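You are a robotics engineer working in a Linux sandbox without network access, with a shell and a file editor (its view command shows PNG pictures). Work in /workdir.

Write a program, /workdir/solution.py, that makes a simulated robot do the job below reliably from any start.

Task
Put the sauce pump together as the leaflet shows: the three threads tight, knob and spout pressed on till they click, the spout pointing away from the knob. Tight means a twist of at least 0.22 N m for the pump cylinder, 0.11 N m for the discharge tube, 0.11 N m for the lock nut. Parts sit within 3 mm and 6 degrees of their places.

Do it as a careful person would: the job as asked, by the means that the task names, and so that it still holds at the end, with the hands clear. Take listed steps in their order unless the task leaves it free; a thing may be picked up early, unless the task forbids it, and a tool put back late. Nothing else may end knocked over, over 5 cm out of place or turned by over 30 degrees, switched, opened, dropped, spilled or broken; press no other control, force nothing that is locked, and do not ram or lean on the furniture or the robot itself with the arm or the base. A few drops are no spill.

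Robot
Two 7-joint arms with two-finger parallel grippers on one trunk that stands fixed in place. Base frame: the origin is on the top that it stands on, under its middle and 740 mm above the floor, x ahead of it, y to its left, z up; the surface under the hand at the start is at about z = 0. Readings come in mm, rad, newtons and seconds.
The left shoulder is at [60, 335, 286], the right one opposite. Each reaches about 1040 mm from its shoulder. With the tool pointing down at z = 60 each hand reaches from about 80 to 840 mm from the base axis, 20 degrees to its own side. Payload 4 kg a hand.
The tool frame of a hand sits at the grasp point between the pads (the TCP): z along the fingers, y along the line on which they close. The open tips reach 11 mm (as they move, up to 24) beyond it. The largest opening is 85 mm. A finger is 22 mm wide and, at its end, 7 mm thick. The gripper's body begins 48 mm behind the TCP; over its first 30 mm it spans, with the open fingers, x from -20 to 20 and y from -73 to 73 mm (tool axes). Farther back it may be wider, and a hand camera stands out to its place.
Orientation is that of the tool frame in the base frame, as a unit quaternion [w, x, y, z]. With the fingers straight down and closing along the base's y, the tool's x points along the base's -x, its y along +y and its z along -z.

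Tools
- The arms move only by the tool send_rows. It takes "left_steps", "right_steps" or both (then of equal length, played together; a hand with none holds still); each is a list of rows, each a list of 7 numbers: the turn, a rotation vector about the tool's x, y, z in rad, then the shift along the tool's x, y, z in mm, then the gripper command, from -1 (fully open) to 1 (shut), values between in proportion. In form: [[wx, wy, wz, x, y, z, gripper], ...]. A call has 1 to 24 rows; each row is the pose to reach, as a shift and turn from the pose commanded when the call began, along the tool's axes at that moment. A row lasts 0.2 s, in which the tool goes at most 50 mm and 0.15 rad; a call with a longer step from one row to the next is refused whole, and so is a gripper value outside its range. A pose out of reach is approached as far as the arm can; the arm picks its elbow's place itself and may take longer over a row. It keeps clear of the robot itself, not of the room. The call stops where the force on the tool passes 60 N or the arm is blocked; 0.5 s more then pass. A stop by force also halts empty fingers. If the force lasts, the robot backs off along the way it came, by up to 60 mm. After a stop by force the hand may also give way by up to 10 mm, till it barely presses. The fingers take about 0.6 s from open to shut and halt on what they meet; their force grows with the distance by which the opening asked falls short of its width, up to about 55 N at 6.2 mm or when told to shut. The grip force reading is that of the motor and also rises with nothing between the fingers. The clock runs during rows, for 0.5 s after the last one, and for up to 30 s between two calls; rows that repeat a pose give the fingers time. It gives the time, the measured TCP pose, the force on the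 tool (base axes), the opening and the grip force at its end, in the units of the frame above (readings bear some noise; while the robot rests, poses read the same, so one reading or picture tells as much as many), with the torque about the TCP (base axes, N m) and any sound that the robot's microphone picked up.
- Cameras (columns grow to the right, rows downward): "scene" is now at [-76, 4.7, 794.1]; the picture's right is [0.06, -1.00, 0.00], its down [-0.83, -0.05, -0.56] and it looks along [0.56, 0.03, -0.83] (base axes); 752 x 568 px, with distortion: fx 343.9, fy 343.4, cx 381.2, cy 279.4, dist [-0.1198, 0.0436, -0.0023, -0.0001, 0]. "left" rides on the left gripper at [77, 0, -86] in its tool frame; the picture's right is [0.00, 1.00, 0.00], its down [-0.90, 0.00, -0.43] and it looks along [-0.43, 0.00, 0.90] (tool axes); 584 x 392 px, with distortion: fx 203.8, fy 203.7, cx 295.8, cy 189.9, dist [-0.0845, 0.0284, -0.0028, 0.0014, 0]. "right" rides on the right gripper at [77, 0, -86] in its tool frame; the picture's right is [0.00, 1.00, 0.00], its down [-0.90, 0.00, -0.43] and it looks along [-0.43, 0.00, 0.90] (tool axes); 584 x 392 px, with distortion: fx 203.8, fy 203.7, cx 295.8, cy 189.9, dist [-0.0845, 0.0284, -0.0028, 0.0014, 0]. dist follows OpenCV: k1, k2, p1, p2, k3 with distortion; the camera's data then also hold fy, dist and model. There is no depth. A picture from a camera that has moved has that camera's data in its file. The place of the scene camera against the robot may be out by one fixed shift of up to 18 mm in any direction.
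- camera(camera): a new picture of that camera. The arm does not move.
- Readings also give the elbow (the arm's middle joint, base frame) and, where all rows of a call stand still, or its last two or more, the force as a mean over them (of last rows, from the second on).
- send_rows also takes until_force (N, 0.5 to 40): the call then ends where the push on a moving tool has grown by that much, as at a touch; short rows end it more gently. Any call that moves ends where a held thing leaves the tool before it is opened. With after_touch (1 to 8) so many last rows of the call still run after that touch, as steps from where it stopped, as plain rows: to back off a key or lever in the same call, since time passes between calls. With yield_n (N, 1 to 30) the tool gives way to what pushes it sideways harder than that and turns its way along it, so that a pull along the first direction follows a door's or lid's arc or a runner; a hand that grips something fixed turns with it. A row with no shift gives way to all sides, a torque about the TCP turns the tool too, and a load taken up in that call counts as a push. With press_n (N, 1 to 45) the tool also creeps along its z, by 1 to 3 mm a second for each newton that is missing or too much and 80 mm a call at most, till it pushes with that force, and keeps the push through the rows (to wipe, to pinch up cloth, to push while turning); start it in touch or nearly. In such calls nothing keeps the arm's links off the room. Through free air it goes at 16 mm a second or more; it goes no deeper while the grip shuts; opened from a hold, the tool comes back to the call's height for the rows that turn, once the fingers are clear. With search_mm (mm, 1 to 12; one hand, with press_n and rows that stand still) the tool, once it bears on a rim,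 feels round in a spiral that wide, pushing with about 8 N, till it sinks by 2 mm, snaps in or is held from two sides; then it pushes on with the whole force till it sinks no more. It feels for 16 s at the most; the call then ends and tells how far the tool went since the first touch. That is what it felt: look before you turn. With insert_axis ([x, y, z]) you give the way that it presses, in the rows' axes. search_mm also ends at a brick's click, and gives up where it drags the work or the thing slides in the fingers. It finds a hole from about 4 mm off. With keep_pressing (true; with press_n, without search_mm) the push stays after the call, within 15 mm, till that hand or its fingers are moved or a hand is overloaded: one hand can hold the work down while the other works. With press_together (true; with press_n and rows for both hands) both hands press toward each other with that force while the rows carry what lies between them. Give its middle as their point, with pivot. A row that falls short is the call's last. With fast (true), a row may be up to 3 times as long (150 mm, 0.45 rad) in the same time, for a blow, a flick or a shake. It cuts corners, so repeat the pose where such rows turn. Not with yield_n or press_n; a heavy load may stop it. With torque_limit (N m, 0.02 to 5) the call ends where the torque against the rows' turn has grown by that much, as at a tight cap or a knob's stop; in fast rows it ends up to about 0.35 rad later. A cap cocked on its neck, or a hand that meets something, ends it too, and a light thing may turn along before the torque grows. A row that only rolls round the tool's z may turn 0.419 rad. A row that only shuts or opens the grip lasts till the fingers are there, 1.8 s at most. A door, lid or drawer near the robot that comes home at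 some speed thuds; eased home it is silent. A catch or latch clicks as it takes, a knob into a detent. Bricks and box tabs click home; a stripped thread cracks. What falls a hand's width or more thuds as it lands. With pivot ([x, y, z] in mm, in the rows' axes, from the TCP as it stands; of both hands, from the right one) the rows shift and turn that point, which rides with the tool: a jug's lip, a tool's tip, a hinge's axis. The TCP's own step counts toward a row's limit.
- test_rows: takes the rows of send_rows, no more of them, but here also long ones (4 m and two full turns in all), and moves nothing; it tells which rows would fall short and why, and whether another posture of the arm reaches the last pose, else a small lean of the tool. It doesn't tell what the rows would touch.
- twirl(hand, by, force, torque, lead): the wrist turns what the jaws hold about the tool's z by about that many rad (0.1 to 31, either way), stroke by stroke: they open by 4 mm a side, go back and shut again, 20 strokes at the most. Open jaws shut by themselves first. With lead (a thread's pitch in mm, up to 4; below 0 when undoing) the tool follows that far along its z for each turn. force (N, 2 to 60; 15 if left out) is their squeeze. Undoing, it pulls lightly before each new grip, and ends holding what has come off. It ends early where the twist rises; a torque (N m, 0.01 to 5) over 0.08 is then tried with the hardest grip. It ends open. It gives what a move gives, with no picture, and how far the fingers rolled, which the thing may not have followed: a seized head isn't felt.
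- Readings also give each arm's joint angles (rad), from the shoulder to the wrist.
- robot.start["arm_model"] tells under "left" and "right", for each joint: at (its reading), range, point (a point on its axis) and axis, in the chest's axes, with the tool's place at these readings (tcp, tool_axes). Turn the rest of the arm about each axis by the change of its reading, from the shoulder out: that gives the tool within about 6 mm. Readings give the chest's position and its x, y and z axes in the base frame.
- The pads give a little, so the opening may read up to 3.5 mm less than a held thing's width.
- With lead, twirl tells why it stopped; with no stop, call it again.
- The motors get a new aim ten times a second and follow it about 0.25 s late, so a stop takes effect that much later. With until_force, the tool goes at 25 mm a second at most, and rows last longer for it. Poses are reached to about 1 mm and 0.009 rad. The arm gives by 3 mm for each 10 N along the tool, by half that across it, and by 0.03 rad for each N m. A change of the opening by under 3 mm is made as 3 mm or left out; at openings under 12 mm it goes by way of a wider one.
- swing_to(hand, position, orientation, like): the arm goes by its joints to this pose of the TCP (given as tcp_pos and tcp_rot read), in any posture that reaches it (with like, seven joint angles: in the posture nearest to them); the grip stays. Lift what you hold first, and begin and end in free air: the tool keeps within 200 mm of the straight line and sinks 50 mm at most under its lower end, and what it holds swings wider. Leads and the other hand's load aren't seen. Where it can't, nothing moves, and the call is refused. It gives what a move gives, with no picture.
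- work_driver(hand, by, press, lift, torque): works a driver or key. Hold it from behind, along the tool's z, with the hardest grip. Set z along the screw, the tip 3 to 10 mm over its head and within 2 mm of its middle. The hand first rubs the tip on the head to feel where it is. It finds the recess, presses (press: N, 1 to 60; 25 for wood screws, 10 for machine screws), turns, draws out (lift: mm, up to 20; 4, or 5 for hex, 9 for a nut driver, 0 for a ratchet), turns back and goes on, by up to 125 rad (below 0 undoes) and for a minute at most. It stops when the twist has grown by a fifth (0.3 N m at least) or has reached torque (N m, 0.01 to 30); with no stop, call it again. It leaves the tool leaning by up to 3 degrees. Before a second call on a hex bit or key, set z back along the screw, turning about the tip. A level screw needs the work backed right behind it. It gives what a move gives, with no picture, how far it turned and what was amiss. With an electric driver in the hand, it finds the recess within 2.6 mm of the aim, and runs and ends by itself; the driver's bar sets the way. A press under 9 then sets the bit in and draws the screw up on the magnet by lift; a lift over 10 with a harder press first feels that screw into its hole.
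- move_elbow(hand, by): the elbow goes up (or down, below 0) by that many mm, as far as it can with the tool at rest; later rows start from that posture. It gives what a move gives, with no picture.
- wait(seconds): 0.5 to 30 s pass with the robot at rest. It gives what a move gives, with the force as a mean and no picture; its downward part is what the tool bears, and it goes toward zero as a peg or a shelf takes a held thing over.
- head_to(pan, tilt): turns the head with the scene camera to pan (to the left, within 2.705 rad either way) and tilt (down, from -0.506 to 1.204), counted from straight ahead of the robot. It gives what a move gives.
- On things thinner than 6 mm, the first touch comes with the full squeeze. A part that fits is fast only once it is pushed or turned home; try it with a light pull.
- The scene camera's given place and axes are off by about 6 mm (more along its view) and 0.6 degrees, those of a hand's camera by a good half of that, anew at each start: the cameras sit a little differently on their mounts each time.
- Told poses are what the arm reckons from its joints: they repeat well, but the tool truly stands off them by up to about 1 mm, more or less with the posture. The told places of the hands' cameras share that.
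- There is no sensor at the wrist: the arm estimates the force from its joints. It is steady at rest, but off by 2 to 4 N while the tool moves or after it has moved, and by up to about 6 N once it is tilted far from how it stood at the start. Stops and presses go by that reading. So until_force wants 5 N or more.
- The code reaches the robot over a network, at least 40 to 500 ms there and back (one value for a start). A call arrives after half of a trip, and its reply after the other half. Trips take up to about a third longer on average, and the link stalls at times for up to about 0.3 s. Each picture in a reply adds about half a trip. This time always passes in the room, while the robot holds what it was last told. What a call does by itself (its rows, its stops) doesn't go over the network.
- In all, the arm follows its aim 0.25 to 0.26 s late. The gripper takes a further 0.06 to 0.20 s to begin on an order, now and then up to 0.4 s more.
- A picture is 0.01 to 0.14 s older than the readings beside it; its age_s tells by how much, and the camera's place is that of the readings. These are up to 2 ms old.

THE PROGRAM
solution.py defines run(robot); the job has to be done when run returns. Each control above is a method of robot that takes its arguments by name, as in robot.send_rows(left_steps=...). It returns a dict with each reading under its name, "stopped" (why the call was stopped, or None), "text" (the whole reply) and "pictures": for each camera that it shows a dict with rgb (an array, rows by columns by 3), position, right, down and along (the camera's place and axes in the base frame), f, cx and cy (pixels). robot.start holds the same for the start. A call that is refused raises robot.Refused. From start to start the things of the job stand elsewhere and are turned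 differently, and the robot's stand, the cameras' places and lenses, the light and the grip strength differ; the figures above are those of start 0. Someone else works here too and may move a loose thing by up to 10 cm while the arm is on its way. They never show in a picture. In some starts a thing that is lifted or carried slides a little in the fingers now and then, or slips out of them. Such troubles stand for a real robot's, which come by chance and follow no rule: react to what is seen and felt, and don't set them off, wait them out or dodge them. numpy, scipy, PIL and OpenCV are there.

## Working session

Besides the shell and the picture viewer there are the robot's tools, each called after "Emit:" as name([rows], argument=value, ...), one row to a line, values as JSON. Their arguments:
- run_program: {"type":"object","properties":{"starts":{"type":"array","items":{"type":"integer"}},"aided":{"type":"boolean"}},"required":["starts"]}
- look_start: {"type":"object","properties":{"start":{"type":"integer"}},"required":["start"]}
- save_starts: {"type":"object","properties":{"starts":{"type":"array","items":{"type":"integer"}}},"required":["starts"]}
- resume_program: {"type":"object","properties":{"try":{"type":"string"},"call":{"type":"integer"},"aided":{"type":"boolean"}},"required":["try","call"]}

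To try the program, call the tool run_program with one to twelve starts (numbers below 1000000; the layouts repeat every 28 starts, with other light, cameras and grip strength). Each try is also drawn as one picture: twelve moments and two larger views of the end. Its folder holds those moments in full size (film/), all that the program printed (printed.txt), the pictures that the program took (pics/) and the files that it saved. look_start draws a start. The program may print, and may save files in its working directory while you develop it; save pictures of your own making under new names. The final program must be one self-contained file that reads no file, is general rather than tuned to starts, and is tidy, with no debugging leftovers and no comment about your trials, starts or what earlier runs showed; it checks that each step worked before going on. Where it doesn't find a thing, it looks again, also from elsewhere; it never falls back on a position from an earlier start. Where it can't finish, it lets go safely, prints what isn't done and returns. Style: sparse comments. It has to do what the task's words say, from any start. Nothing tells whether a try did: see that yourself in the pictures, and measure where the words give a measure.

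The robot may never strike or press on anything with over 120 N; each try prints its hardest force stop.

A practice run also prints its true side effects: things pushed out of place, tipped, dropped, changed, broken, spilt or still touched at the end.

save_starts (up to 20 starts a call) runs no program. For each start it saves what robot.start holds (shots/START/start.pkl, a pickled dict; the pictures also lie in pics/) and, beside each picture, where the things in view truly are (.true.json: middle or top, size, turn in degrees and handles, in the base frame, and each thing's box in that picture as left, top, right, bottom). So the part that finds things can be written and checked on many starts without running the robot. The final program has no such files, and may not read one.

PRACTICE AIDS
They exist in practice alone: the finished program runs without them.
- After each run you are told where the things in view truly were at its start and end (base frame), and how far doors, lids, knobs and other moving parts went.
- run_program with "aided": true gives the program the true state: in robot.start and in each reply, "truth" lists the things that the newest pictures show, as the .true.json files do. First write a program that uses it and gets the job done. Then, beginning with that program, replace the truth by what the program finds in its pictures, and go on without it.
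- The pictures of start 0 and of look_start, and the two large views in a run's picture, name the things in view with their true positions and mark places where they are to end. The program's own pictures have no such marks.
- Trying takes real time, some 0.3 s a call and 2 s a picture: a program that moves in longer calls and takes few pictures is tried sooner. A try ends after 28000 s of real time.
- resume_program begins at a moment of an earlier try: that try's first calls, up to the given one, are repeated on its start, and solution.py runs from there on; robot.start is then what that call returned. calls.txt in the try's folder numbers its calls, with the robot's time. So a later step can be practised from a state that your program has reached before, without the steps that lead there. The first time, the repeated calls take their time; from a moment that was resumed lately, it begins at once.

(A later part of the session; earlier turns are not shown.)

```bash
cd /workdir; cat exp/dev.py exp/x1.py exp/x2.py off.py lg.sh; cat src/h_search.py
```

```text
import pickle,time,os,glob,json,traceback,functools,sys
np.set_printoptions(suppress=True,precision=2,linewidth=200)
LOG=open('log.txt','a',buffering=1)
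CALLS=[0]; THUMBS=[]; BENCH=[None]
def log(*a): print(f"[{BENCH[0].state['clock']:.0f}s c{CALLS[0]}]",*a,file=LOG)
class Spy:
    def __init__(s,r): s.r=r; s.start=r.start; s.Refused=r.Refused
    def __getattr__(s,n):
        f=getattr(s.r,n)
        def g(**k):
            CALLS[0]+=1
            try: r=f(**k)
            except s.Refused as e: log('REFUSED',n,e); raise
            if n!='camera':
                extra=[l for l in r['text'].splitlines() if not re.match(r'(clock|left_|right_|chest|head|left joints|right joints)',l) and l.strip()]
                extra=[l for l in extra if 'as was asked' not in l and 'amount asked' not in l]
                if extra or n not in('send_rows','move_elbow'): log('  >',n,{a:b for a,b in k.items() if 'steps' not in a and a not in('position','orientation','like')},' | '.join(extra).replace('the commanded pose','').replace(' is now the measured one','')[:300].split('now lies')[0])
            return r
        return g
def thumb(view,items,c,text,half=45,solids=()):
    x,y=np.clip(np.int32(view.project(np.array(c,float))),0,[583,391]); x0,y0=x-half,y-half; sc=240/(2*half)
    im=cv2.copyMakeBorder(view.rgb[...,::-1],300,300,300,300,0)[y0+300:y0+300+2*half,x0+300:x0+300+2*half]
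    im=cv2.resize(im,(240,240),interpolation=cv2.INTER_CUBIC)
    for k,(shape,T) in enumerate(items):
        p,_,_=shape.edges(apply(inverse(T),view.eye)); p=apply(T,p)
        for uv in view.project(p[view.sees(p,solids)]) if len(p) else ():
            cv2.circle(im,tuple(np.int32(((uv-(x0,y0)+.5)*sc-.5)*8)),7,((0,255,0),(255,0,255),(255,255,0))[k%3],-1,cv2.LINE_AA,3)
    text=f'{len(THUMBS)} {text}'
    cv2.putText(im,text,(2,13),0,.45,(0,0,0),3); cv2.putText(im,text,(2,13),0,.45,(255,255,255),1)
    os.makedirs('th',exist_ok=True); cv2.imwrite(f'th/{len(THUMBS):03d}.jpg',im); THUMBS.append(text); return len(THUMBS)-1
def half_for(view,part,T): return int(np.clip(1.15*part.size*204/norm(view.eye-apply(T,part.middle))+12,35,150))
def inB(T,p=(0,0,0)): return apply(inverse(BENCH[0].board)@T,p).round(1)
def tilt(T): return round(float(np.degrees(np.arccos(np.clip(T[2,2],-1,1)))),1)
def after(cls,name):
    def deco(h):
        f=getattr(cls,name)
        @functools.wraps(f)
        def g(s,*a,**k):
            t=time.process_time()
            try: r=f(s,*a,**k)
            except (Trouble,Dropped) as e: log('  !',name,e); raise
            h(s,r,time.process_time()-t,*a,**k); return r
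        setattr(cls,name,g)
    return deco
@after(Bench,'search')
def _(s,r,t,views,*a): log(f'search {t:.1f}s',len(views),'views; missing',[p.name for p in s.loose() if p.T is None])
@after(Bench,'get_bearings')
def _(s,r,t):
    log(f'bearings {t:.1f}s',s.board[:3,3],[(a.correction[:3,3]) for a in s.arms.values()])
    log('  ',' | '.join(f'{p.name} {inB(p.T,p.middle).round().astype(int)} t{tilt(p.T):.0f}' for p in s.parts.values() if p.T is not None))
@after(Bench,'recheck')
def _(s,r,t,*a):
    if r: log('GONE',[apply(inverse(s.board),c).round() for c in r],[p.name for p in s.loose() if p.T is None])
@after(Handler,'next_move')
def _(s,r,t,part,seat):
    (arm,way,T,end),final=r; G=T@way[0]; E=end@way[0]
    log(f'plan {part.name} {t:.1f}s',arm.name,'final' if final else f'to {inB(end)} t{tilt(end)}','w',way[1],'pitch',round(180-tilt(way[0])),'tool tilt',round(180-tilt(G)),'->',round(180-tilt(E)),'from',inB(T,part.middle),'t',tilt(T))
@after(Handler,'examine')
def _(s,r,t,part,views):
    k=[thumb(v,[(part.shape,part.T)],part.centre,part.name,half_for(v,part,part.T)) for v in views]
    log(f'examine {part.name} {t:.1f}s',r,inB(part.T,part.middle),'t',tilt(part.T),'like %.2f'%settle_on(part,part.T,views,s.things(part),1.,s.board)[1],'th',k)
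@after(Handler,'take')
def _(s,r,t,arm,part,way):
    if r: log('taken',part.name,'width %.1f/%.1f now %.1f'%(arm.gripped,way[1],arm.width),'grip',s.state[arm.name+'_gripper_force'])
_mh=Handler.measure_held
def mh(s,arm,views,*a):
    h=arm.held; r=_mh(s,arm,views,*a); p=arm.part; v=views[-1].in_hand()
    k=thumb(v,[(p.shape,arm.held)],apply(arm.held,p.middle),'held '+p.name,half_for(v,p,arm.held))
    log('held',p.name,'%.2f'%r,'d',apply(arm.held,p.middle)-apply(h,p.middle),np.degrees(rotvec(arm.held[:3,:3]@h[:3,:3].T)).round(1),'end',arm.held[:3,3],'th',k); return r
Handler.measure_held=mh
import types
_m=sys.modules['solmod']=types.ModuleType('solmod')
for _c in (Arm,Part,Ball,Seal,Plate,Spout,Solid,Shape,Kinematics,View): _c.__module__='solmod'; setattr(_m,_c.__name__,_c)
def save(s,tag):
    d={k:v for k,v in s.__dict__.items() if k!='robot'}; r=s.robot; d['state']={k:v for k,v in s.state.items() if k!='pictures'}
    for a in s.arms.values(): a.robot=a.rig=None
    pickle.dump((d,CALLS[0],s.state['clock']),open(f'ck_{CALLS[0]}.pkl','wb'))
    for a in s.arms.values(): a.robot,a.rig=r,s
    log('=== checkpoint',tag)
VIEWS=[]
_pic=Arm.picture
def pic(arm):
    v=_pic(arm); os.makedirs('vw',exist_ok=True); d={k:x for k,x in v.__dict__.items() if k not in('arm','rgb')}; d['png']=cv2.imencode('.png',v.rgb)[1]; d['hand']=arm.name
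    pickle.dump(d,open(f'vw/{CALLS[0]}.pkl','wb')); return v
Arm.picture=pic
def begin(robot,cls):
    r=Spy(robot)
    if 'arm_model' in robot.start and robot.start['clock']==0:
        s=BENCH[0]=cls(r); return s,True
    st=os.getcwd().split('start')[-1]; C=[]
    for f in sorted(glob.glob(f'/workdir/runs/*_start{st}/ck_*.pkl'))[::-1][:60]:
        try: d,c,clock=pickle.load(open(f,'rb'))
        except Exception: continue
        C.append((abs(clock-robot.start['clock'])+sum(norm(np.subtract(d['state'][h+'_tcp_pos'],robot.start[h+'_tcp_pos'])) for h in HANDS),f))
    d,c,clock=pickle.load(open(min(C)[1],'rb')); print('checkpoint',min(C))
    s=BENCH[0]=cls.__new__(cls); s.__dict__.update(d); s.robot=r; s.state=robot.start; CALLS[0]=c
    for a in s.arms.values(): a.robot,a.rig=r,s
    for p in kit():
        q=s.parts[p.name]; q.__class__=p.__class__; q.__dict__.update({k:v for k,v in p.__dict__.items() if k not in('T','seat')})
    return s,False
def truth(s,cam,*names):
    T=s.robot.camera(camera=cam).get('truth') or []
    return [(t['name'][-8:],apply(inverse(s.board),t['centre']).round(1).tolist(),t['yaw'],t['tilt'],t['foot_top_z']) for t in T if t['name'] in names]
TW=[]
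_send=Arm.send
def send(arm,goals,**o):
    r=_send(arm,goals,**o)
    if 'press_n' in o and len(goals)==1: TW.append(round(float(arm.reading('torque')[2]),2)); TW.append(f'w{arm.width}') if len(TW)%7==0 else 0
    elif 'press_n' in o: log('   press rows',len(goals),'z %.1f yaw %.0f'%(arm.T[2,3],np.degrees(np.arctan2(arm.T[1,0],arm.T[0,0]))),'F',arm.force,'M',arm.reading('torque'),'w',arm.width,'STOP' if r else '')
    return r
Arm.send=send
TN={'white ball':'large valve ball','blue ball':'small valve ball','seal':'cylinder seal','cylinder':'pump cylinder','first collar':'gauging collar','second collar':'gauging collar','spring':'return spring','washer':'spring washer','knob':'pump knob','spout':'pump spout'}
AIDED=[False]
def tr(s,arm,*parts): return truth(s,arm.name,*[TN.get(n,n) for n in parts]) if AIDED[0] else ''
def st(s,arm,tag='',*more):
    log(tag,'tcp',inB(arm.T),'yaw %.1f t%.1f'%(np.degrees(np.arctan2(arm.T[1,0],arm.T[0,0])),180-tilt(arm.T)),'F',arm.force,'w',arm.width,*more)
@after(Assembler,'sight_pump')
def _(s,r,t,V):
    shape=sum((q.shape.moved(q.seat) for q in s.mounted()),Shape()); top=apply(s.body.T,(0,0,max(q.seat[2,3]+q.height for q in s.mounted())*.7))
    log(f'pump {t:.1f}s',round(r,2),inB(s.body.T),np.degrees(rotvec((inverse(s.board)@s.body.T)[:3,:3]))[2].round(1),[thumb(v,[(shape,s.body.T)],top,'pump',90) for v in V])
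@after(Assembler,'sight_mouth')
def _(s,r,t,v,u,mouth):
    near=s.pump().around(np.array([u,0,mouth]),30.); log('mouth off (tool)',v.tool[:3,:3].T@r,[thumb(v,[(near,shifted(s.body.T,r))],apply(s.body.T,(u,0,mouth)),'mouth',40)])
_mv=Arm.move
def mv(arm,*g,**o):
    r=_mv(arm,*g,**o)
    if (o.get('until_force')==5.5 or o.get('until_force')==7.0 and (r or o['shift']==3)) and arm.part: log('   down: end',apply(inverse(arm.rig.body.T),(arm.T@arm.held)[:3,3]).round(1),'F',arm.force,'STOP' if r else '',tr(arm.rig,arm,arm.part.name))
    if o.get('shift')==1.0: log('   push z %.1f'%arm.T[2,3],'F',arm.force,'w',arm.width,tr(arm.rig,arm,'knob','spout') if int(arm.force[2])%2 else '')
    return r
Arm.move=mv
@after(Assembler,'holds_fast')
def _(s,r,t,arm): log('   fast',r,np.array(s.pulled))
@after(Assembler,'insert')
def _(s,r,t,arm,*a): pass
@after(Assembler,'screw')
def _(s,r,t,arm,*a): log('   twists',*TW,tr(s,arm,arm.part.name,'pump body','bridge plate')); TW.clear()
_ga=Assembler.grip_anew
def ga(s,arm,*a):
    if TW: log('   twists',*TW,tr(s,arm,arm.part.name,'pump body','bridge plate')); TW.clear()
    return _ga(s,arm,*a)
Assembler.grip_anew=ga
@after(Assembler,'inspect')
def _(s,r,t,arm,part):
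    (like,dz,ti,T),V=r; log(f'inspect {part.name} like {like:.2f} dz {dz:.1f} tint {ti:.2f} t',tilt(T),[thumb(v,[(part.shape,T)],apply(T,part.middle),'is '+part.name,half_for(v,part,T)) for v in V])
@after(Assembler,'release')
def _(s,r,t,arm,*a): s.last=arm.name
@after(Assembler,'carry_out')
def _(s,r,t,name,*a):
    log(tr(s,s.arms[s.last],name,'pump body',*(['bridge plate','plunger'] if name in('lock nut','guide bush','spout') else []))); save(s,name)
def run(robot):
    s,fresh=begin(robot,Assembler); P=s.parts; AIDED[0]='truth' in s.robot.camera(camera='left')
    try:
        if fresh: s.get_bearings(); save(s,'bearings')
        for name,*step in s.steps():
            if P[name].seat is None: s.carry_out(name,*step)
    except Exception: log(traceback.format_exc()); print(traceback.format_exc()[-300:])
NUDGES=NUDGES[:4]
def run(robot):
    s,fresh=begin(robot,Assembler); P=s.parts; AIDED[0]='truth' in s.robot.camera(camera='left')
    try:
        if fresh: s.get_bearings(); save(s,'bearings')
        S={n:r for n,*r in s.steps()}
        for name in ['cylinder','discharge tube','spout','plunger','knob']:
            if P[name].seat is None:
                try: S[name][0](P[name],*S[name][1:]); s.last=getattr(s,'last','left'); log(tr(s,s.arms[s.last],name,'pump body','discharge tube','plunger')); save(s,name)
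                except Trouble as e:
                    log('FAILED',name,e)
                    if name in('cylinder','discharge tube'): raise
                    for a in s.arms.values():
                        if a.part: s.set_aside(a)
    except Exception: log(traceback.format_exc()); print(traceback.format_exc()[-300:])
"""offline access to checkpoints and saved views"""
import lib,sys,pickle,glob
from dv import *
sys.modules['solmod']=lib
np.set_printoptions(suppress=True,precision=2,linewidth=200)
def ck(run,c,cls=None):
    d,_,_=pickle.load(open(glob.glob(f'runs/*{run}/ck_{c}.pkl')[-1],'rb')); cls=cls or getattr(lib,'Assembler',Handler)
    s=cls.__new__(cls); s.__dict__.update(d)
    for a in s.arms.values(): a.rig=s
    for p in kit(): s.parts[p.name].__dict__.update({k:v for k,v in p.__dict__.items() if k not in('T','seat')})
    return s
def vw(s,run,c):
    d=pickle.load(open(glob.glob(f'runs/*{run}/vw/{c}.pkl')[-1],'rb')); v=View.__new__(View); v.__dict__.update(d); v.rgb=cv2.imdecode(d['png'],1); v.arm=s.arms[d['hand']]; v.hand=[b.moved(inverse(v.tool)) for b in v.blinds[:12]]; return v
#!/bin/bash
cat runs/*$1/log.txt | sed -E 's/\.0([],) ])/\1/g; s/ +/ /g; s/np.float64//g' | cut -c1-${2:-230}
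def open_pixels(view, solids):
    """1 where the picture shows the table or what lies on it, 0 where one of the solids is in the way."""
    rows, columns = view.rgb.shape[:2]
    uv = np.stack(np.meshgrid(np.arange(1, columns, 3.0), np.arange(1, rows, 3.0)), 2)
    rays = cv2.undistortPoints(((uv - view.centre) / view.focal).reshape(-1, 1, 2), np.eye(3), view.dist)[:, 0]
    rays, eye = np.column_stack([rays, np.ones(len(rays))]) @ view.place[:3, :3].T, view.eye
    ground = eye + rays * (eye[2] / np.maximum(-rays[:, 2:], 0.2))
    free = rays[:, 2] < -0.2
    for solid in solids:
        free[free] = ~solid.hides(ground[free], eye, 2.5)
    return cv2.resize(free.reshape(uv.shape[:2]).astype(np.float32), (columns, rows))


def resting(part, axes, place):
    """The part's pose with its middle over the place and its lowest point at the place's height."""
    lowest = (part.skin @ axes.T)[:, 2].min() if not isinstance(part, Ball) else (axes @ part.middle)[2] - part.size
    return pose(place - (axes @ part.middle) * (1, 1, 0) - lowest * UP, axes)


class Search:
    """Edges and colours of several views, gathered on level planes, in which outlines are tried everywhere."""

    CELL, STEP, LEVELS, BINS, RIM = 2.0, 6.0, 11, 8, 46

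    def __init__(self, views, board, known, low, high):
        self.board = board
        self.grid = np.stack(np.meshgrid(*[np.arange(a, b, self.CELL) for a, b in zip(low, high)], [0.0]), -1)[:, :, 0]
        rows, columns = self.grid.shape[:2]
        rims = [bar((*(BOARD_MIDDLE + BOARD_HALF * a), 8), (*(BOARD_MIDDLE + BOARD_HALF * b), 8), 0.5, 4).moved(board)
                for a, b in (((1, 1), (1, -1)), ((1, -1), (-1, -1)), ((-1, -1), (-1, 1)), ((-1, 1), (1, 1)))]
        layers = [(v, open_pixels(v, v.blinds + known), open_pixels(v, rims)) for v in views]
        self.edges = np.zeros((self.LEVELS, self.BINS, rows + 2 * self.RIM, columns + 2 * self.RIM), np.int8)
        self.colours = np.zeros((self.LEVELS, len(COLOURS)) + self.edges.shape[2:], np.int8)
        inner = np.s_[self.RIM:-self.RIM, self.RIM:-self.RIM]
        for level in range(self.LEVELS):
            points = apply(board, self.grid + UP * level * self.STEP).astype(np.float32)
            total = sum(self.contribution(points, *layer) for layer in layers)
            mean = total[..., 1:3] / (total[..., :1] + 0.02)
            for k in range(self.BINS):
                angle = 2 * np.pi * k / self.BINS
                along = cv2.GaussianBlur(mean[..., 0] * np.cos(angle) + mean[..., 1] * np.sin(angle), (0, 0), 0.6)
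                self.edges[level, k][inner] = 100 * np.clip(along, -0.15, 0.6)
            self.colours[level][(slice(None), *inner)] = np.moveaxis(total[..., 4:] / (total[..., 3:4] + 0.02), 2, 0) / 2.55

    def contribution(self, points, view, free, off_rims):
        coarse = points[::4, ::4]
        way = view.eye - coarse
        far = np.linalg.norm(way, axis=2)
        wide = np.stack(np.meshgrid(np.arange(points.shape[1]) / 4, np.arange(points.shape[0]) / 4), 2).astype(np.float32)
        spread = cv2.remap(np.dstack([view.project(coarse), (way[..., 2] / far) ** 4 * (250 / far) ** 2]).astype(np.float32),
                           wide, None, cv2.INTER_LINEAR, borderMode=cv2.BORDER_REPLICATE)
        uv = np.ascontiguousarray(spread[..., :2])
        weight = cv2.erode(cv2.remap(free, uv, None, cv2.INTER_LINEAR), np.ones((3, 3))) * spread[..., 2]
        tones = sample(view.tones, uv)
        gx, gy = (cv2.Sobel(tones, cv2.CV_32F, *d, scale=0.125) for d in ((1, 0), (0, 1)))
        scale = 1 / ((gx * gx + gy * gy).sum(2) + 0.035**2)
        ones, trust = np.ones_like(weight), sample(off_rims, uv)
        found = [trust, (gy * gy - gx * gx).sum(2) * scale * trust, -2 * (gx * gy).sum(2) * scale * trust]
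        return np.dstack(found + [ones, cv2.remap(view.colours, uv, None, cv2.INTER_NEAREST)]) * weight[..., None]

    def mean(self, maps, points, kinds):
        rows, columns = self.grid.shape[:2]
        total = np.zeros((rows, columns), np.int16)
        cells = np.round(points / (self.CELL, self.CELL, self.STEP)).astype(int) + (self.RIM, self.RIM, 0)
        for (x, y, level), kind in zip(cells, kinds):
            total += maps[min(level, self.LEVELS - 1), kind, y:y + rows, x:x + columns]
        return total * np.float32(0.01 / len(points))

    def proposals(self, part, count):
        """The likeliest few poses of the part for each way that it can rest."""
        outside = (np.abs(self.grid[..., :2] - BOARD_MIDDLE) - BOARD_HALF).max(axis=2)
        surfaces = [(BOARD_TOP, outside < 0.5 * part.size), (0.0, outside > -0.5 * part.size)]
        inner, found = part.core, []
        for rest in part.rests():
            base = resting(part, rest, np.zeros(3))
            shape = part.shape.moved(base)
            points, tangents, _ = shape.edges(UP * 3000)
            if (points[:, 2] < 54).sum() < 12:
                points, tangents = shape.creases[:, :3], shape.creases[:, 3:6]
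            keep = thinned(np.flatnonzero(points[:, 2] < 54), 70)
            points, slopes = points[keep], np.arctan2(tangents[keep, 1], tangents[keep, 0])
            inside = apply(base, inner)
            inside = inside[inside[:, 2] < 54]
            turns = 1 if part.round and abs(rest[2, 2]) > 0.99 else int(1.3 * part.size) + 4
            best, poses, which = np.zeros(outside.shape, np.float32), [], np.zeros(outside.shape, np.int16)
            for yaw in np.linspace(0, 2 * np.pi, turns, endpoint=False):
                bins = np.round((slopes + yaw) * self.BINS / np.pi).astype(int) % self.BINS
                for height, allowed in surfaces:
                    T = pose(UP * height, rot(UP * yaw))
                    tint = self.mean(self.colours, apply(T, inside), [COLOURS.index(part.colour)] * len(inside))
                    outline = self.mean(self.edges, apply(T, points), bins)
                    score = (0.3 * tint**2 if part.colour == "wire" else (outline + 0.03) * (0.1 + tint)) * allowed
                    which[score > best] = len(poses)
                    best = np.maximum(best, score)
                    poses.append(T @ base)
            peaks = np.argwhere((best == cv2.dilate(best, np.ones((7, 7)))) & (best > 0.02))
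            peaks = sorted(map(tuple, peaks), key=lambda at: -best[at])[:count]
            found += [(best[at], self.board @ pose(self.grid[at]) @ poses[which[at]]) for at in peaks]
        top = max((score for score, _ in found), default=0)
        return [T for score, T in found if score > 0.3 * top]


def tint(part, T, views, solids):
    """How far the pictures show the part's colour where it would be."""
    points, seen = apply(T, part.core), []
    for view in views:
        uv = view.project(points[view.sees(points, solids)]).round().astype(int)
        seen += list(view.colours[uv[:, 1], uv[:, 0], COLOURS.index(part.colour)])
    return float(np.sum(seen)) / 255 / (len(seen) + 1)


def hover(part, T, board):
    """How far the part's lowest point is over the board or the table."""
    points = apply(inverse(board) @ T, part.skin if not isinstance(part, Ball) else [part.middle])
    ground = BOARD_TOP * (np.abs(points[:, :2] - BOARD_MIDDLE) < BOARD_HALF - 2).all(axis=1)
    return (points[:, 2] - ground).min() - part.size * isinstance(part, Ball)


def settle_on(part, T, views, solids, spread, board):
    """Fits a resting part near T to the views. Gives its pose and its likeness, about 1 for the real thing."""
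    points, chosen = apply(T, part.core), []
    for view in sorted(views, key=lambda v: norm(v.eye - points.mean(axis=0))):
        if len(chosen) < 4 and view.sees(points, solids, 10).mean() > 0.35:
            chosen.append(view)
    if isinstance(part, Ball):
        turns = np.zeros((6, 0))
    elif part.round:
        flat = abs(T[2, 2]) > 0.99 and part.height > 0.8 * part.size
        turn = spread * (0.012 if flat else min(0.06, 2.0 / part.size))
        turns = freedom(0, (turn, turn, 0), T[:3, :3])
    else:
        turns = freedom(0, spread * 0.035)
    T, support = fit(part.shape, T, chosen, np.hstack([freedom((spread, spread, min(spread, 3.0))), turns]), solids, layer=part.layer)
    space = hover(part, T, board)
    if chosen and 0.8 < abs(space) and space < 4:
        sight = unit(sum(unit(view.eye - apply(T, part.middle)) for view in chosen))
        down = fit(part.shape, shifted(T, -space * sight / max(sight[2], 0.5)), chosen,
                   np.hstack([freedom((1.5, 1.5, 0.2)), 0.3 * turns]), solids, layer=part.layer, tries=200)
        T, support = down if space < -1.5 or down[1] > 0.88 * support else (T, support)
    mirrors = part.colour == "steel" and part.round and abs(T[2, 2]) > 0.98
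    return T, support * (0.25 + 0.75 * max(tint(part, T, chosen, solids), 0.65 * mirrors)) / part.usual


def polish(part, found, views, solids, tries, board):
    """Tries the fit again from turned poses, for a part that leans on something."""
    rng = np.random.default_rng(2)
    for _ in range(0 if isinstance(part, Ball) else tries):
        T = found[0]
        start = motion(np.r_[0, 0, 0, rng.normal(size=3) * min(0.4, 9 / part.size)], apply(T, part.middle)) @ T
        found = max(found, settle_on(part, start, views, solids, 3.5, board), key=lambda f: f[1])
    return found


def find_board(view):
    """The board's rough pose, from its colour; it may be the wrong way round."""
    grid = np.stack(np.meshgrid(np.arange(0, 1100, 3.0), np.arange(-600, 600, 3.0), [BOARD_TOP]), -1)[:, :, 0]
    hue, depth, light = np.moveaxis(cv2.cvtColor(sample(view.rgb, view.project(grid)), cv2.COLOR_RGB2HSV), 2, 0)
    mask = cv2.morphologyEx(np.uint8((hue > 15) & (hue < 38) & (depth > 120) & (light > 40)), cv2.MORPH_OPEN, np.ones((3, 3)))
    count, labels, stats, _ = cv2.connectedComponentsWithStats(mask)
    if count < 2:
        return None
    centre, size, angle = cv2.minAreaRect(grid[labels == 1 + np.argmax(stats[1:, 4])][:, :2].astype(np.float32))
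    if np.abs(np.sort(size)[::-1] - 2 * BOARD_HALF).max() > 45:
        return None
    return pose((*centre, 0), rot(UP * np.radians((angle + 90 * (size[0] < size[1])) % 180))) @ pose((*-BOARD_MIDDLE, 0))


def find_leaflet(view, board, views):
    """The leaflet's pose behind the board, roughly from the scene's view and then from the others."""
    poses = np.array([board @ pose((u, v, 0), rot(UP * yaw)) for u in range(-200, 201, 12) for v in range(220, 340, 8)
                      for yaw in np.arange(-0.4, 0.41, 0.04)], np.float32)
    points, tangents, _ = LEAFLET.edges(apply(inverse(board @ pose((0, 270, 0))), view.eye))
    keep = thinned(np.arange(len(points)), 70)
    tones, scores = cv2.GaussianBlur(view.tones[..., 0], (0, 0), 1.5), []
    for batch in np.array_split(poses, 20):
        uv, ahead = (view.project(p @ batch[:, :3, :3].transpose(0, 2, 1) + batch[:, None, :3, 3])
                     for p in (points[keep], points[keep] + tangents[keep]))
        across = 2.5 * unit(ahead - uv)[..., ::-1] * (1, -1)
        scores.append(np.minimum(np.abs(sample(tones, uv + across) - sample(tones, uv - across)), 0.15).mean(axis=1))
    rough = poses[np.argsort(-np.concatenate(scores))[:24:4]].astype(float)
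    return max((fit(LEAFLET, T, views, freedom((18, 14, 0), (0, 0, 0.03))) for T in rough), key=lambda f: f[1])
```

```bash
cd /workdir; cat src/f_vision.py src/b_kin.py; cat dv.py th.py
```

```text
COLOURS = ("red", "blue", "white", "black", "steel", "brass", "wire")
OPEN_FINGERS = lines(*[(np.multiply(a, (1, side, 1)), np.multiply(b, (1, side, 1))) for side in (1, -1) for a, b in (
    ((-10.1, 42.6, 7), (-10.1, 42.6, -17)), ((-8.5, 42.6, 9), (7.5, 42.6, 9)), ((9.2, 43.5, 9), (9.2, 50, 9)),
    ((9.2, 50.9, 7), (9.2, 50.9, -24)), ((9.2, 45.45, 7), (9.2, 45.45, -24)), ((9.2, 46.3, -26.1), (9.2, 50, -26.1)))])


def ramp(x, low, high):
    return np.clip((x - low) / (high - low), 0, 1)


class View:
    """A picture with its camera; a hand's picture also knows where that hand stood."""

    def __init__(self, picture, arm=None):
        self.rgb, self.arm = np.ascontiguousarray(picture["rgb"], np.uint8), arm
        self.told = told_place(picture)
        self.focal = np.array([picture["f"], picture.get("fy", picture["f"])])
        self.centre = np.array([picture["cx"], picture["cy"]])
        self.dist = np.array(picture.get("dist", np.zeros(5)), float)
        self.error = np.eye(4)
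        self.blinds = []
        if arm:
            self.tool, self.hand = self.told @ inverse(arm.mount), hand_solids(arm.width)
            self.blinds = [s.moved(self.tool) for s in self.hand + (arm.part.solids(arm.held) if arm.part else [])]

    @property
    def place(self):
        return self.error @ self.told @ (self.arm.correction if self.arm else np.eye(4))

    @property
    def eye(self):
        return self.place[:3, 3]

    def in_hand(self, blinded=True):
        """The same view in the frame of its tool."""
        view = copy.copy(self)
        view.told, view.error, view.blinds = self.arm.mount, np.eye(4), self.hand * blinded
        return view

    def project(self, points):
        T = self.place
        p = (points - T[:3, 3]) @ T[:3, :3]
        depth = np.maximum(p[..., 2], 1e-3)
        x, y = np.clip(p[..., 0] / depth, -4, 4), np.clip(p[..., 1] / depth, -4, 4)
        k1, k2, p1, p2, k3 = self.dist
        r = x * x + y * y
        s = 1 + r * (k1 + r * (k2 + r * k3))
        return np.stack([x * s + 2 * p1 * x * y + p2 * (r + 2 * x * x),
                         y * s + p1 * (r + 2 * y * y) + 2 * p2 * x * y], -1) * self.focal + self.centre

    def sees(self, points, solids=(), border=4):
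        uv, eye = self.project(points), self.eye
        seen = (uv > border).all(axis=1) & (uv < np.array(self.rgb.shape[1::-1]) - 1 - border).all(axis=1)
        if seen.any():
            middle = points[seen].mean(axis=0)
            spread = np.linalg.norm(points[seen] - middle, axis=1).max() + 2
            for grow, group in ((0.8, self.blinds), (-0.3, solids)):
                for solid in group:
                    share = np.clip((solid.T[:3, 3] - middle) @ (eye - middle) / norm(eye - middle) ** 2, 0, 1)
                    if norm(middle + share * (eye - middle) - solid.T[:3, 3]) < spread + norm(solid.half):
                        seen &= ~solid.hides(points, eye, grow)
        return seen

    @cached_property
    def tones(self):
        """Logarithmic colours, with the colour differences stressed."""
        rgb = cv2.GaussianBlur(self.rgb.astype(np.float32), (0, 0), 0.5)
        level = np.percentile(self.rgb[::4, ::4, 1], 70)
        mix = np.array([[0.33, 0.34, 0.33], [0.7, -0.7, 0], [0.3, 0.3, -0.6]], np.float32)
        return np.log(rgb + np.float32(0.5 * level + 5)) @ mix.T

    @cached_property
    def grain(self):
        """How finely patterned the picture is round each pixel."""
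        grey = self.tones[..., 0]
        fine = np.abs(grey - cv2.medianBlur(grey, 5))
        return (cv2.GaussianBlur(np.minimum(fine, 0.08), (0, 0), 2.0) * 10)[..., None]

    @cached_property
    def colours(self):
        """How well each pixel suits each of the COLOURS, 0 to 255."""
        r, g, b = np.moveaxis(self.rgb.astype(np.float32) + 6, 2, 0)
        small = cv2.resize(self.rgb, None, fx=0.25, fy=0.25, interpolation=cv2.INTER_AREA)
        around = cv2.resize(cv2.medianBlur(small, 25), r.shape[::-1]).astype(np.float32) + 6
        level = np.maximum(around.max(axis=2), 0.8 * np.percentile(small.max(axis=2), 70))
        top = np.maximum(np.maximum(r, g), b)
        pale = ramp(np.minimum(np.minimum(r, g), b) / top, 0.45, 0.65)
        return np.dstack([np.uint8(255 * suits) for suits in (
            ramp(r / g, 1.7, 2.2) * ramp(b / g, 0.5, 0.75),
            ramp(b / r, 1.35, 1.8),
            pale * ramp(b / around[..., 2], 1.02, 1.25) * ramp(top / level, 0.7, 0.95),
            ramp(top / level, 0.85, 0.55) * ramp(b / top, 0.35, 0.6) * ramp(r / top, 0.45, 0.6),
            pale,
            np.maximum(ramp(b / r, 0.72, 0.55) * ramp(g / r, 0.45, 0.6), 0.8 * ramp(top, 225, 250)),
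            ramp(self.grain[..., 0], 0.1, 0.3) * ramp(cv2.blur(b, (5, 5)) / cv2.blur(top, (5, 5)), 0.3, 0.5))])


def sample(image, uv):
    flat = uv.reshape(-1, uv.shape[-2], 2).astype(np.float32)
    values = cv2.remap(image, flat, None, cv2.INTER_LINEAR, borderMode=cv2.BORDER_REPLICATE)
    return values.reshape(uv.shape[:-1] + image.shape[2:])


class Evidence:
    """The picture edges near a shape's outline in one view."""

    def __init__(self, shape, T, view, reach, solids=(), layer="tones"):
        points, tangents, weights = shape.edges(apply(inverse(T), view.eye))
        points, tangents = apply(T, points), tangents @ T[:3, :3].T
        seen = view.sees(points, solids) if len(points) else np.zeros(0, bool)
        self.points, tangents, self.weights = points[seen], tangents[seen], weights[seen]
        self.share = seen.mean() if len(points) else 0.0
        if not seen.any():
            return
        uv = self.uv = view.project(self.points)
        slopes = (view.project(self.points[:, None] + 0.1 * np.eye(3)) - uv[:, None]) / 0.1
        along = unit((tangents[:, :, None] * slopes).sum(1))
        across = along[:, ::-1] * (1, -1)
        self.pull = (slopes * across[:, None]).sum(2)
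        reach = min(24.0, 2.0 + reach * np.median(np.linalg.norm(self.pull, axis=1)))
        ticks = np.arange(-int(reach * 2) - 2, int(reach * 2) + 3) / 2
        grid = uv[:, None, None] + np.array([-1.2, 0, 1.2])[:, None, None] * along[:, None, None]
        tones = sample(getattr(view, layer), grid + ticks[:, None] * across[:, None, None]).mean(axis=1)
        steep = np.linalg.norm(tones[:, 2:] - tones[:, :-2], axis=2)
        left, mid, right = steep[:, :-2], steep[:, 1:-1], steep[:, 2:]
        peaks = np.where((mid > left) & (mid >= right), mid, 0)
        offsets = ticks[2:-2] + 0.25 * (left - right) / np.minimum(left - 2 * mid + right, -1e-6)
        best = np.argsort(-peaks, axis=1)[:, :6]
        peaks, self.offsets = np.take_along_axis(peaks, best, 1), np.take_along_axis(offsets, best, 1)
        self.strengths = peaks**2 / (peaks**2 + 0.035**2) * (0.7 + 0.3 * peaks / (peaks + 0.15))

    def rates(self, pivot):
        """Pixels that each point moves per mm and per rad of a motion about the pivot."""
        return np.hstack([self.pull, np.cross(self.points - pivot, self.pull)])


def motion(step, pivot):
    R = rot(step[3:])
    return pose(pivot + step[:3] - R @ pivot, R)


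def agreement(found, moves, width):
    offsets, strengths, _ = found
    return strengths * np.exp(-0.5 * ((offsets - moves[..., None]) / width) ** 2)


def pooled(evidence):
    return [np.concatenate([getattr(e, key) for e in evidence]) for key in ("offsets", "strengths", "weights")]


def snap(found, J, x, pulled, widths):
    """Robust least squares: the x, in units of its prior spread, that lays the outline on the edges."""
    offsets, _, weights = found
    for width in widths:
        match = agreement(found, J @ x, width)
        total = match.sum(axis=1)
        target = (match * offsets).sum(axis=1) / (total + 1e-9)
        w = 0.3 * weights * match.max(axis=1) / (total + 0.25) / max(width, 0.6) ** 2
        information = J.T @ (J * w[:, None]) + np.eye(len(x))
        x = np.linalg.solve(information, J.T @ (w * target) - pulled)
    return x


def scan(found, J, pulled, tries):
    """A random search for the best x, narrowing round the best ones so far."""
    offsets, strengths, weights = found
    keep = np.random.default_rng(0).permutation(len(J))[:260]
    ticks = np.arange(-26, 26.1, 0.5, dtype=np.float32)
    table = agreement((offsets[keep, None], strengths[keep, None], None), ticks, 1.0).max(axis=2)
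    table = (table * weights[keep, None] / weights[keep].sum()).astype(np.float32)
    rng, best = np.random.default_rng(1), np.zeros((1, J.shape[1]))
    for spread in (0.8, 0.35, 0.15):
        x = np.vstack([best, best[rng.integers(len(best), size=tries)] + spread * rng.normal(size=(tries, J.shape[1]))])
        index = np.clip((x @ J[keep].T) * 2 + 52.5, 0, 104).astype(int)
        value = table[np.arange(len(keep)), index].sum(axis=1) - 0.006 * ((x + pulled) ** 2).sum(axis=1)
        best = x[np.argsort(-value)[:8]]
    return best[0]


def freedom(shift, turn=0.0, axes=None):
    """Columns of the motions that a fit may make, each as large as its expected error."""
    axes = np.eye(3) if axes is None else axes
    columns = np.zeros((6, 6))
    columns[:3, :3], columns[3:, 3:] = axes * shift, axes * turn
    return columns[:, np.abs(columns).sum(axis=0) > 0]


def fit(shape, T, views, free, solids=(), pivot=None, layer="tones", tries=500):
    """Moves a shape from T till its outline lies on the edges in the views. Gives the pose and its support, 0 to 1."""
    points = np.vstack([shape.creases[:, :3], shape.limbs[:, :3]])
    pivot = apply(T, (points.min(axis=0) + points.max(axis=0)) / 2 if pivot is None else pivot)
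    size = np.linalg.norm(apply(T, points) - pivot, axis=1).max()
    reach = 1.6 * np.abs(free[:3]).max() + size * np.abs(free[3:]).max()
    total, placed, support = np.zeros(free.shape[1]), T, 0.0
    for stage, widths in enumerate(((1.2, 0.9, 0.7), (1.0, 0.8, 0.6, 0.6), (0.6, 0.5, 0.5))):
        evidence = [Evidence(shape, placed, v, (reach, min(reach, 2.0), 0.5)[stage], solids, layer) for v in views]
        evidence = [e for e in evidence if len(e.points) > 7]
        if not evidence:
            return T, 0.0
        found = pooled(evidence)
        J = np.vstack([e.rates(pivot + (free @ total)[:3]) for e in evidence]) @ free
        x = scan(found, J, total, tries) if stage == 0 and tries else np.zeros(len(total))
        x = snap(found, J, x, total, widths)
        total += x
        placed = motion(free @ total, pivot) @ T
        support = agreement(found, J @ x, 0.7).max(axis=1) @ found[2] / (found[2].sum() + 5)
    return placed, float(support)


def adjust(shape, T, views, doubt, solids=()):
    """Finds the board's pose and the errors of the cameras' mounts, from views with open hands.

    doubt: how far the views may disagree.
    """
    arms = list({v.arm.name: v.arm for v in views}.values())
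    fingers = [v.in_hand(False) for arm in arms for v in [v for v in views if v.arm is arm][-2:]]
    board, mount, wobble = freedom((12, 12, 0.4), (0, 0, 0.02)), freedom(3.0, 0.007), freedom(0.35, 0.0012)
    starts = [a.correction for a in arms]
    total = np.zeros(4 + 6 * len(arms) + 6 * len(views))
    origin, placed = T[:3, 3], T
    for stage, (reach, widths) in enumerate(((0.3, (12, 6, 3, 2, 1.5)), (1.5, (1, 0.8, 0.6)), (0.5, (0.6, 0.5, 0.5)))):
        evidence, rows = [], []
        for k, view in enumerate(views + fingers):
            on_board = k < len(views)
            seen, at, hiding = (shape, placed, solids) if on_board else (OPEN_FINGERS, np.eye(4), ())
            free = freedom((doubt, doubt, doubt / 3), doubt / 1000) if on_board else freedom(doubt / 2)
            alone = at if stage else fit(seen, at, [view], free, hiding)[0]
            e = Evidence(seen, alone, view, reach, hiding)
            if len(e.points) > 7:
                e.offsets += (e.pull * (e.points - apply(at @ inverse(alone), e.points))).sum(axis=1, keepdims=True)
                J, a, b = np.zeros((len(e.points), len(total))), 4 + 6 * arms.index(view.arm), 4 + 6 * (len(arms) + k)
                own = -e.rates(view.eye)
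                J[:, a:a + 6] = own @ np.kron(np.eye(2), view.place[:3, :3]) @ mount
                if on_board:
                    J[:, :4], J[:, b:b + 6] = e.rates(origin) @ board, own @ wobble
                evidence.append(e)
                rows.append(J)
        found, J = pooled(evidence), np.vstack(rows)
        x = snap(found, J, np.zeros(len(total)), total, widths)
        total += x
        placed = motion(board @ total[:4], origin) @ T
        steps = total[4:].reshape(-1, 6)
        for arm, start, step in zip(arms, starts, steps):
            arm.correction = start @ motion(mount @ step, np.zeros(3))
        for view, step in zip(views, steps[len(arms):]):
            view.error = motion(wobble @ step, view.told[:3, 3])
    return placed, float(agreement(found, J @ x, 0.7).max(axis=1) @ found[2] / found[2].sum())
class Kinematics:
    """Forward and inverse kinematics of one arm, for many poses at once."""

    def __init__(self, model, chest):
        self.at = np.array(model["at"])
        self.low, self.high = np.array(model["range"]).T
        self.points = apply(chest, model["point"])
        self.axes = unit(np.array(model["axis"]) @ chest[:3, :3].T)
        tool = np.array(model["tool_axes"]).T
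        self.tool = chest @ pose(model["tcp"], axes_from(tool[:, 2], tool[:, 0]))
        self.skew = np.array([np.cross(np.eye(3), a) for a in self.axes])

    def forward(self, q):
        """Tool poses, joint points and joint axes."""
        n = len(q)
        R, t = np.tile(np.eye(3), (n, 1, 1)), np.zeros((n, 3))
        points, axes = np.empty((n, 7, 3)), np.empty((n, 7, 3))
        for j in range(7):
            points[:, j], axes[:, j] = R @ self.points[j] + t, R @ self.axes[j]
            a, K = (q[:, j] - self.at[j])[:, None, None], self.skew[j]
            R = R @ (np.eye(3) + np.sin(a) * K + (1 - np.cos(a)) * (K @ K))
            t = points[:, j] - R @ self.points[j]
        T = np.tile(np.eye(4), (n, 1, 1))
        T[:, :3, :3], T[:, :3, 3] = R @ self.tool[:3, :3], R @ self.tool[:3, 3] + t
        return T, points, axes

    def margin(self, q):
        return np.minimum(q - self.low, self.high - q).min(axis=-1)

    def solve(self, goals, seeds, rounds=25, settle=0.0):
        """Joint angles near the seeds; with settle the elbow also drifts up and joints off their ends."""
        q = np.array(np.broadcast_to(seeds, (len(goals), 7)))
        for k in range(rounds + 1):
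            T, points, axes = self.forward(q)
            miss = np.hstack([(goals[:, :3, 3] - T[:, :3, 3]) / 300,
                              rotvec(goals[:, :3, :3] @ T[:, :3, :3].transpose(0, 2, 1))])
            if k == rounds:
                break
            J = np.concatenate([np.cross(axes, T[:, None, :3, 3] - points) / 300, axes], 2).transpose(0, 2, 1)
            pinv = J.transpose(0, 2, 1) @ np.linalg.inv(J @ J.transpose(0, 2, 1) + 1e-3 * np.eye(6))
            step = (pinv @ miss[..., None])[..., 0]
            if settle and k < rounds - 4:
                wish = np.clip(self.low + 0.6 - q, 0, 1) - np.clip(q - self.high + 0.6, 0, 1)
                wish[:, :3] += np.cross(axes[:, :3], points[:, None, 3] - points[:, :3])[..., 2] / 600
                wish[:, 2] -= 0.1 * q[:, 2]
                step += settle * (wish - (pinv @ (J @ wish[..., None]))[..., 0])
            step /= np.maximum(1, np.abs(step).max(axis=1, keepdims=True) / 0.5)
            q = np.clip(q + step, self.low, self.high)
        return q, np.linalg.norm(miss, axis=1) < 0.005

    def seeds(self, goals, flip=False):
        """Elbow-up postures with the wrist turned for each goal."""
        wrist = goals[:, :3, 3] - goals[:, :3, 2] * norm(self.tool[:3, 3] - self.points[5])
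        upper, fore = norm(self.points[3] - self.points[1]), norm(self.points[5] - self.points[3])
        way = wrist - self.points[1]
        far = np.clip(np.linalg.norm(way, axis=1), 200, upper + fore - 3)
        q = np.zeros((len(goals), 7))
        q[:, 0] = np.arctan2(way[:, 1], way[:, 0]) * np.sign(self.axes[0, 2])
        q[:, 1] = np.arccos(np.clip(unit(way)[:, 2], -1, 1)) - np.arccos((upper**2 + far**2 - fore**2) / (2 * upper * far))
        q[:, 3] = np.pi - np.arccos((upper**2 + fore**2 - far**2) / (2 * upper * fore))
        z = goals[:, :3, 2]

        def turn(a, b, about):
            return np.arctan2((np.cross(a, b) * about).sum(1), (a * b).sum(1))

        T, _, axes = self.forward(q)
        q[:, 4] = turn(axes[:, 5], unit(np.cross(T[:, :3, 2], z)) * (-1 if flip else 1), axes[:, 4])
        T, _, axes = self.forward(q)
        q[:, 5] = turn(T[:, :3, 2], z, axes[:, 5])
        T, _, axes = self.forward(q)
        q[:, 6] = turn(T[:, :3, 0], goals[:, :3, 0], axes[:, 6])
        return np.clip(q, self.low, self.high)

    def postures(self, goals):
        """For each of the two wrist branches: joint angles, and whether they reach the goals."""
        return [self.solve(goals, self.seeds(goals, flip), 22, 0.5) for flip in (False, True)]
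from lib import *
import pickle
def proj(p,P):
    d=np.asarray(P,float)-p['position']; x=d@p['right']; y=d@p['down']; z=np.maximum(d@p['along'],1e-3)
    x=x/z;y=y/z;k1,k2,p1,p2,k3=p['dist'];r=x*x+y*y;s=1+r*(k1+k2*r)
    return np.stack([p['f']*(x*s+2*p1*x*y+p2*(r+2*x*x))+p['cx'],p['fy']*(y*s+p1*(r+2*y*y)+2*p2*x*y)+p['cy']],-1)
def rect(p,o,a,b,ar,br,sc,grid=20):
    A,B=np.meshgrid(np.arange(ar[0],ar[1],1/sc),np.arange(br[0],br[1],1/sc))
    uv=proj(p,o+A[...,None]*a+B[...,None]*b).astype(np.float32)
    im=cv2.remap(p['rgb'][...,::-1].copy(),uv[...,0],uv[...,1],cv2.INTER_CUBIC)
    if grid:
        ov=im.copy()
        for t in range(-1000,1000,grid):
            if ar[0]<t<ar[1]:
                x=int((t-ar[0])*sc); cv2.line(ov,(x,0),(x,9999),(0,255,0),1); cv2.putText(im,str(t),(x-8,12),0,.35,(0,255,255)); cv2.putText(ov,str(t),(x-8,12),0,.35,(0,255,255))
            if br[0]<t<br[1]:
                y=int((t-br[0])*sc); cv2.line(ov,(0,y),(9999,y),(0,255,0),1); cv2.putText(im,str(t),(0,y+4),0,.35,(0,255,255)); cv2.putText(ov,str(t),(0,y+4),0,.35,(0,255,255))
        im=cv2.addWeighted(im,.75,ov,.25,0)
    return im
def sheet(ims,n,path):
    h=max(i.shape[0] for i in ims); w=max(i.shape[1] for i in ims)
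    ims=[cv2.copyMakeBorder(i,0,h-i.shape[0],0,w-i.shape[1],0) for i in ims]
    while len(ims)%n: ims.append(ims[0]*0)
    cv2.imwrite(path,np.vstack([np.hstack(ims[j:j+n]) for j in range(0,len(ims),n)]))
class FakeArm:
    def __init__(s,name,mount): s.name=name; s.mount=mount; s.correction=np.eye(4); s.width=85
def load(path):
    D=pickle.load(open(path,'rb')); A={h:FakeArm(h,D['mount'][h]) for h in HANDS}; V=[]
    for s in D['shots']:
        A[s['hand']].width=s['width']; v=View(s['p'],A[s['hand']]); v.tag=s.get('tag','survey'); V.append(v)
    return D,A,V
def overlay(view,items,c=None,half=(60,45),sc=4,solids=(),text=''):
    if c is None: x0,y0=0,0; im=view.rgb[...,::-1]
    else:
        x,y=np.clip(np.int32(view.project(np.array(c,float))),0,[583,391]); x0,y0=x-half[0],y-half[1]
        im=cv2.copyMakeBorder(view.rgb[...,::-1],300,300,300,300,0)[y0+300:y0+300+2*half[1],x0+300:x0+300+2*half[0]]
    im=cv2.resize(im,None,fx=sc,fy=sc,interpolation=cv2.INTER_CUBIC)
    for k,(shape,T) in enumerate(items):
        p,_,_=shape.edges(apply(inverse(T),view.eye)); p=apply(T,p)
        if not len(p): continue
        for uv in view.project(p[view.sees(p,solids)]):
            cv2.circle(im,tuple(np.int32(((uv-(x0,y0)+.5)*sc-.5)*8)),9,((0,255,0),(255,0,255),(255,255,0))[k%3],-1,cv2.LINE_AA,3)
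    cv2.putText(im,text,(2,13),0,.45,(255,255,255),1)
    return im
def plane(view,T,ar,br,sc,grid=10):
    P=view.place; p=dict(position=P[:3,3],right=P[:3,0],down=P[:3,1],along=P[:3,2],f=view.focal[0],fy=view.focal[1],cx=view.centre[0],cy=view.centre[1],dist=view.dist,rgb=view.rgb)
    return rect(p,T[:3,3],T[:3,0],T[:3,1],ar,br,sc,grid)
import sys,glob,cv2
from dv import sheet
ims=[]
for a in sys.argv[1:]:
    d,*r=a.split(':'); F=sorted(glob.glob(glob.glob(f'runs/*{d}')[-1]+'/th/*.jpg'))
    if r:
        K=[]
        for x in r[0].split(','):
            lo,_,hi=x.partition('-'); K+=list(range(int(lo),int(hi or lo)+1))
        F=[F[k] for k in K if k<len(F)]
    ims+=[cv2.imread(f) for f in F]
sheet(ims,min(6,len(ims)),'v/a.png')
```

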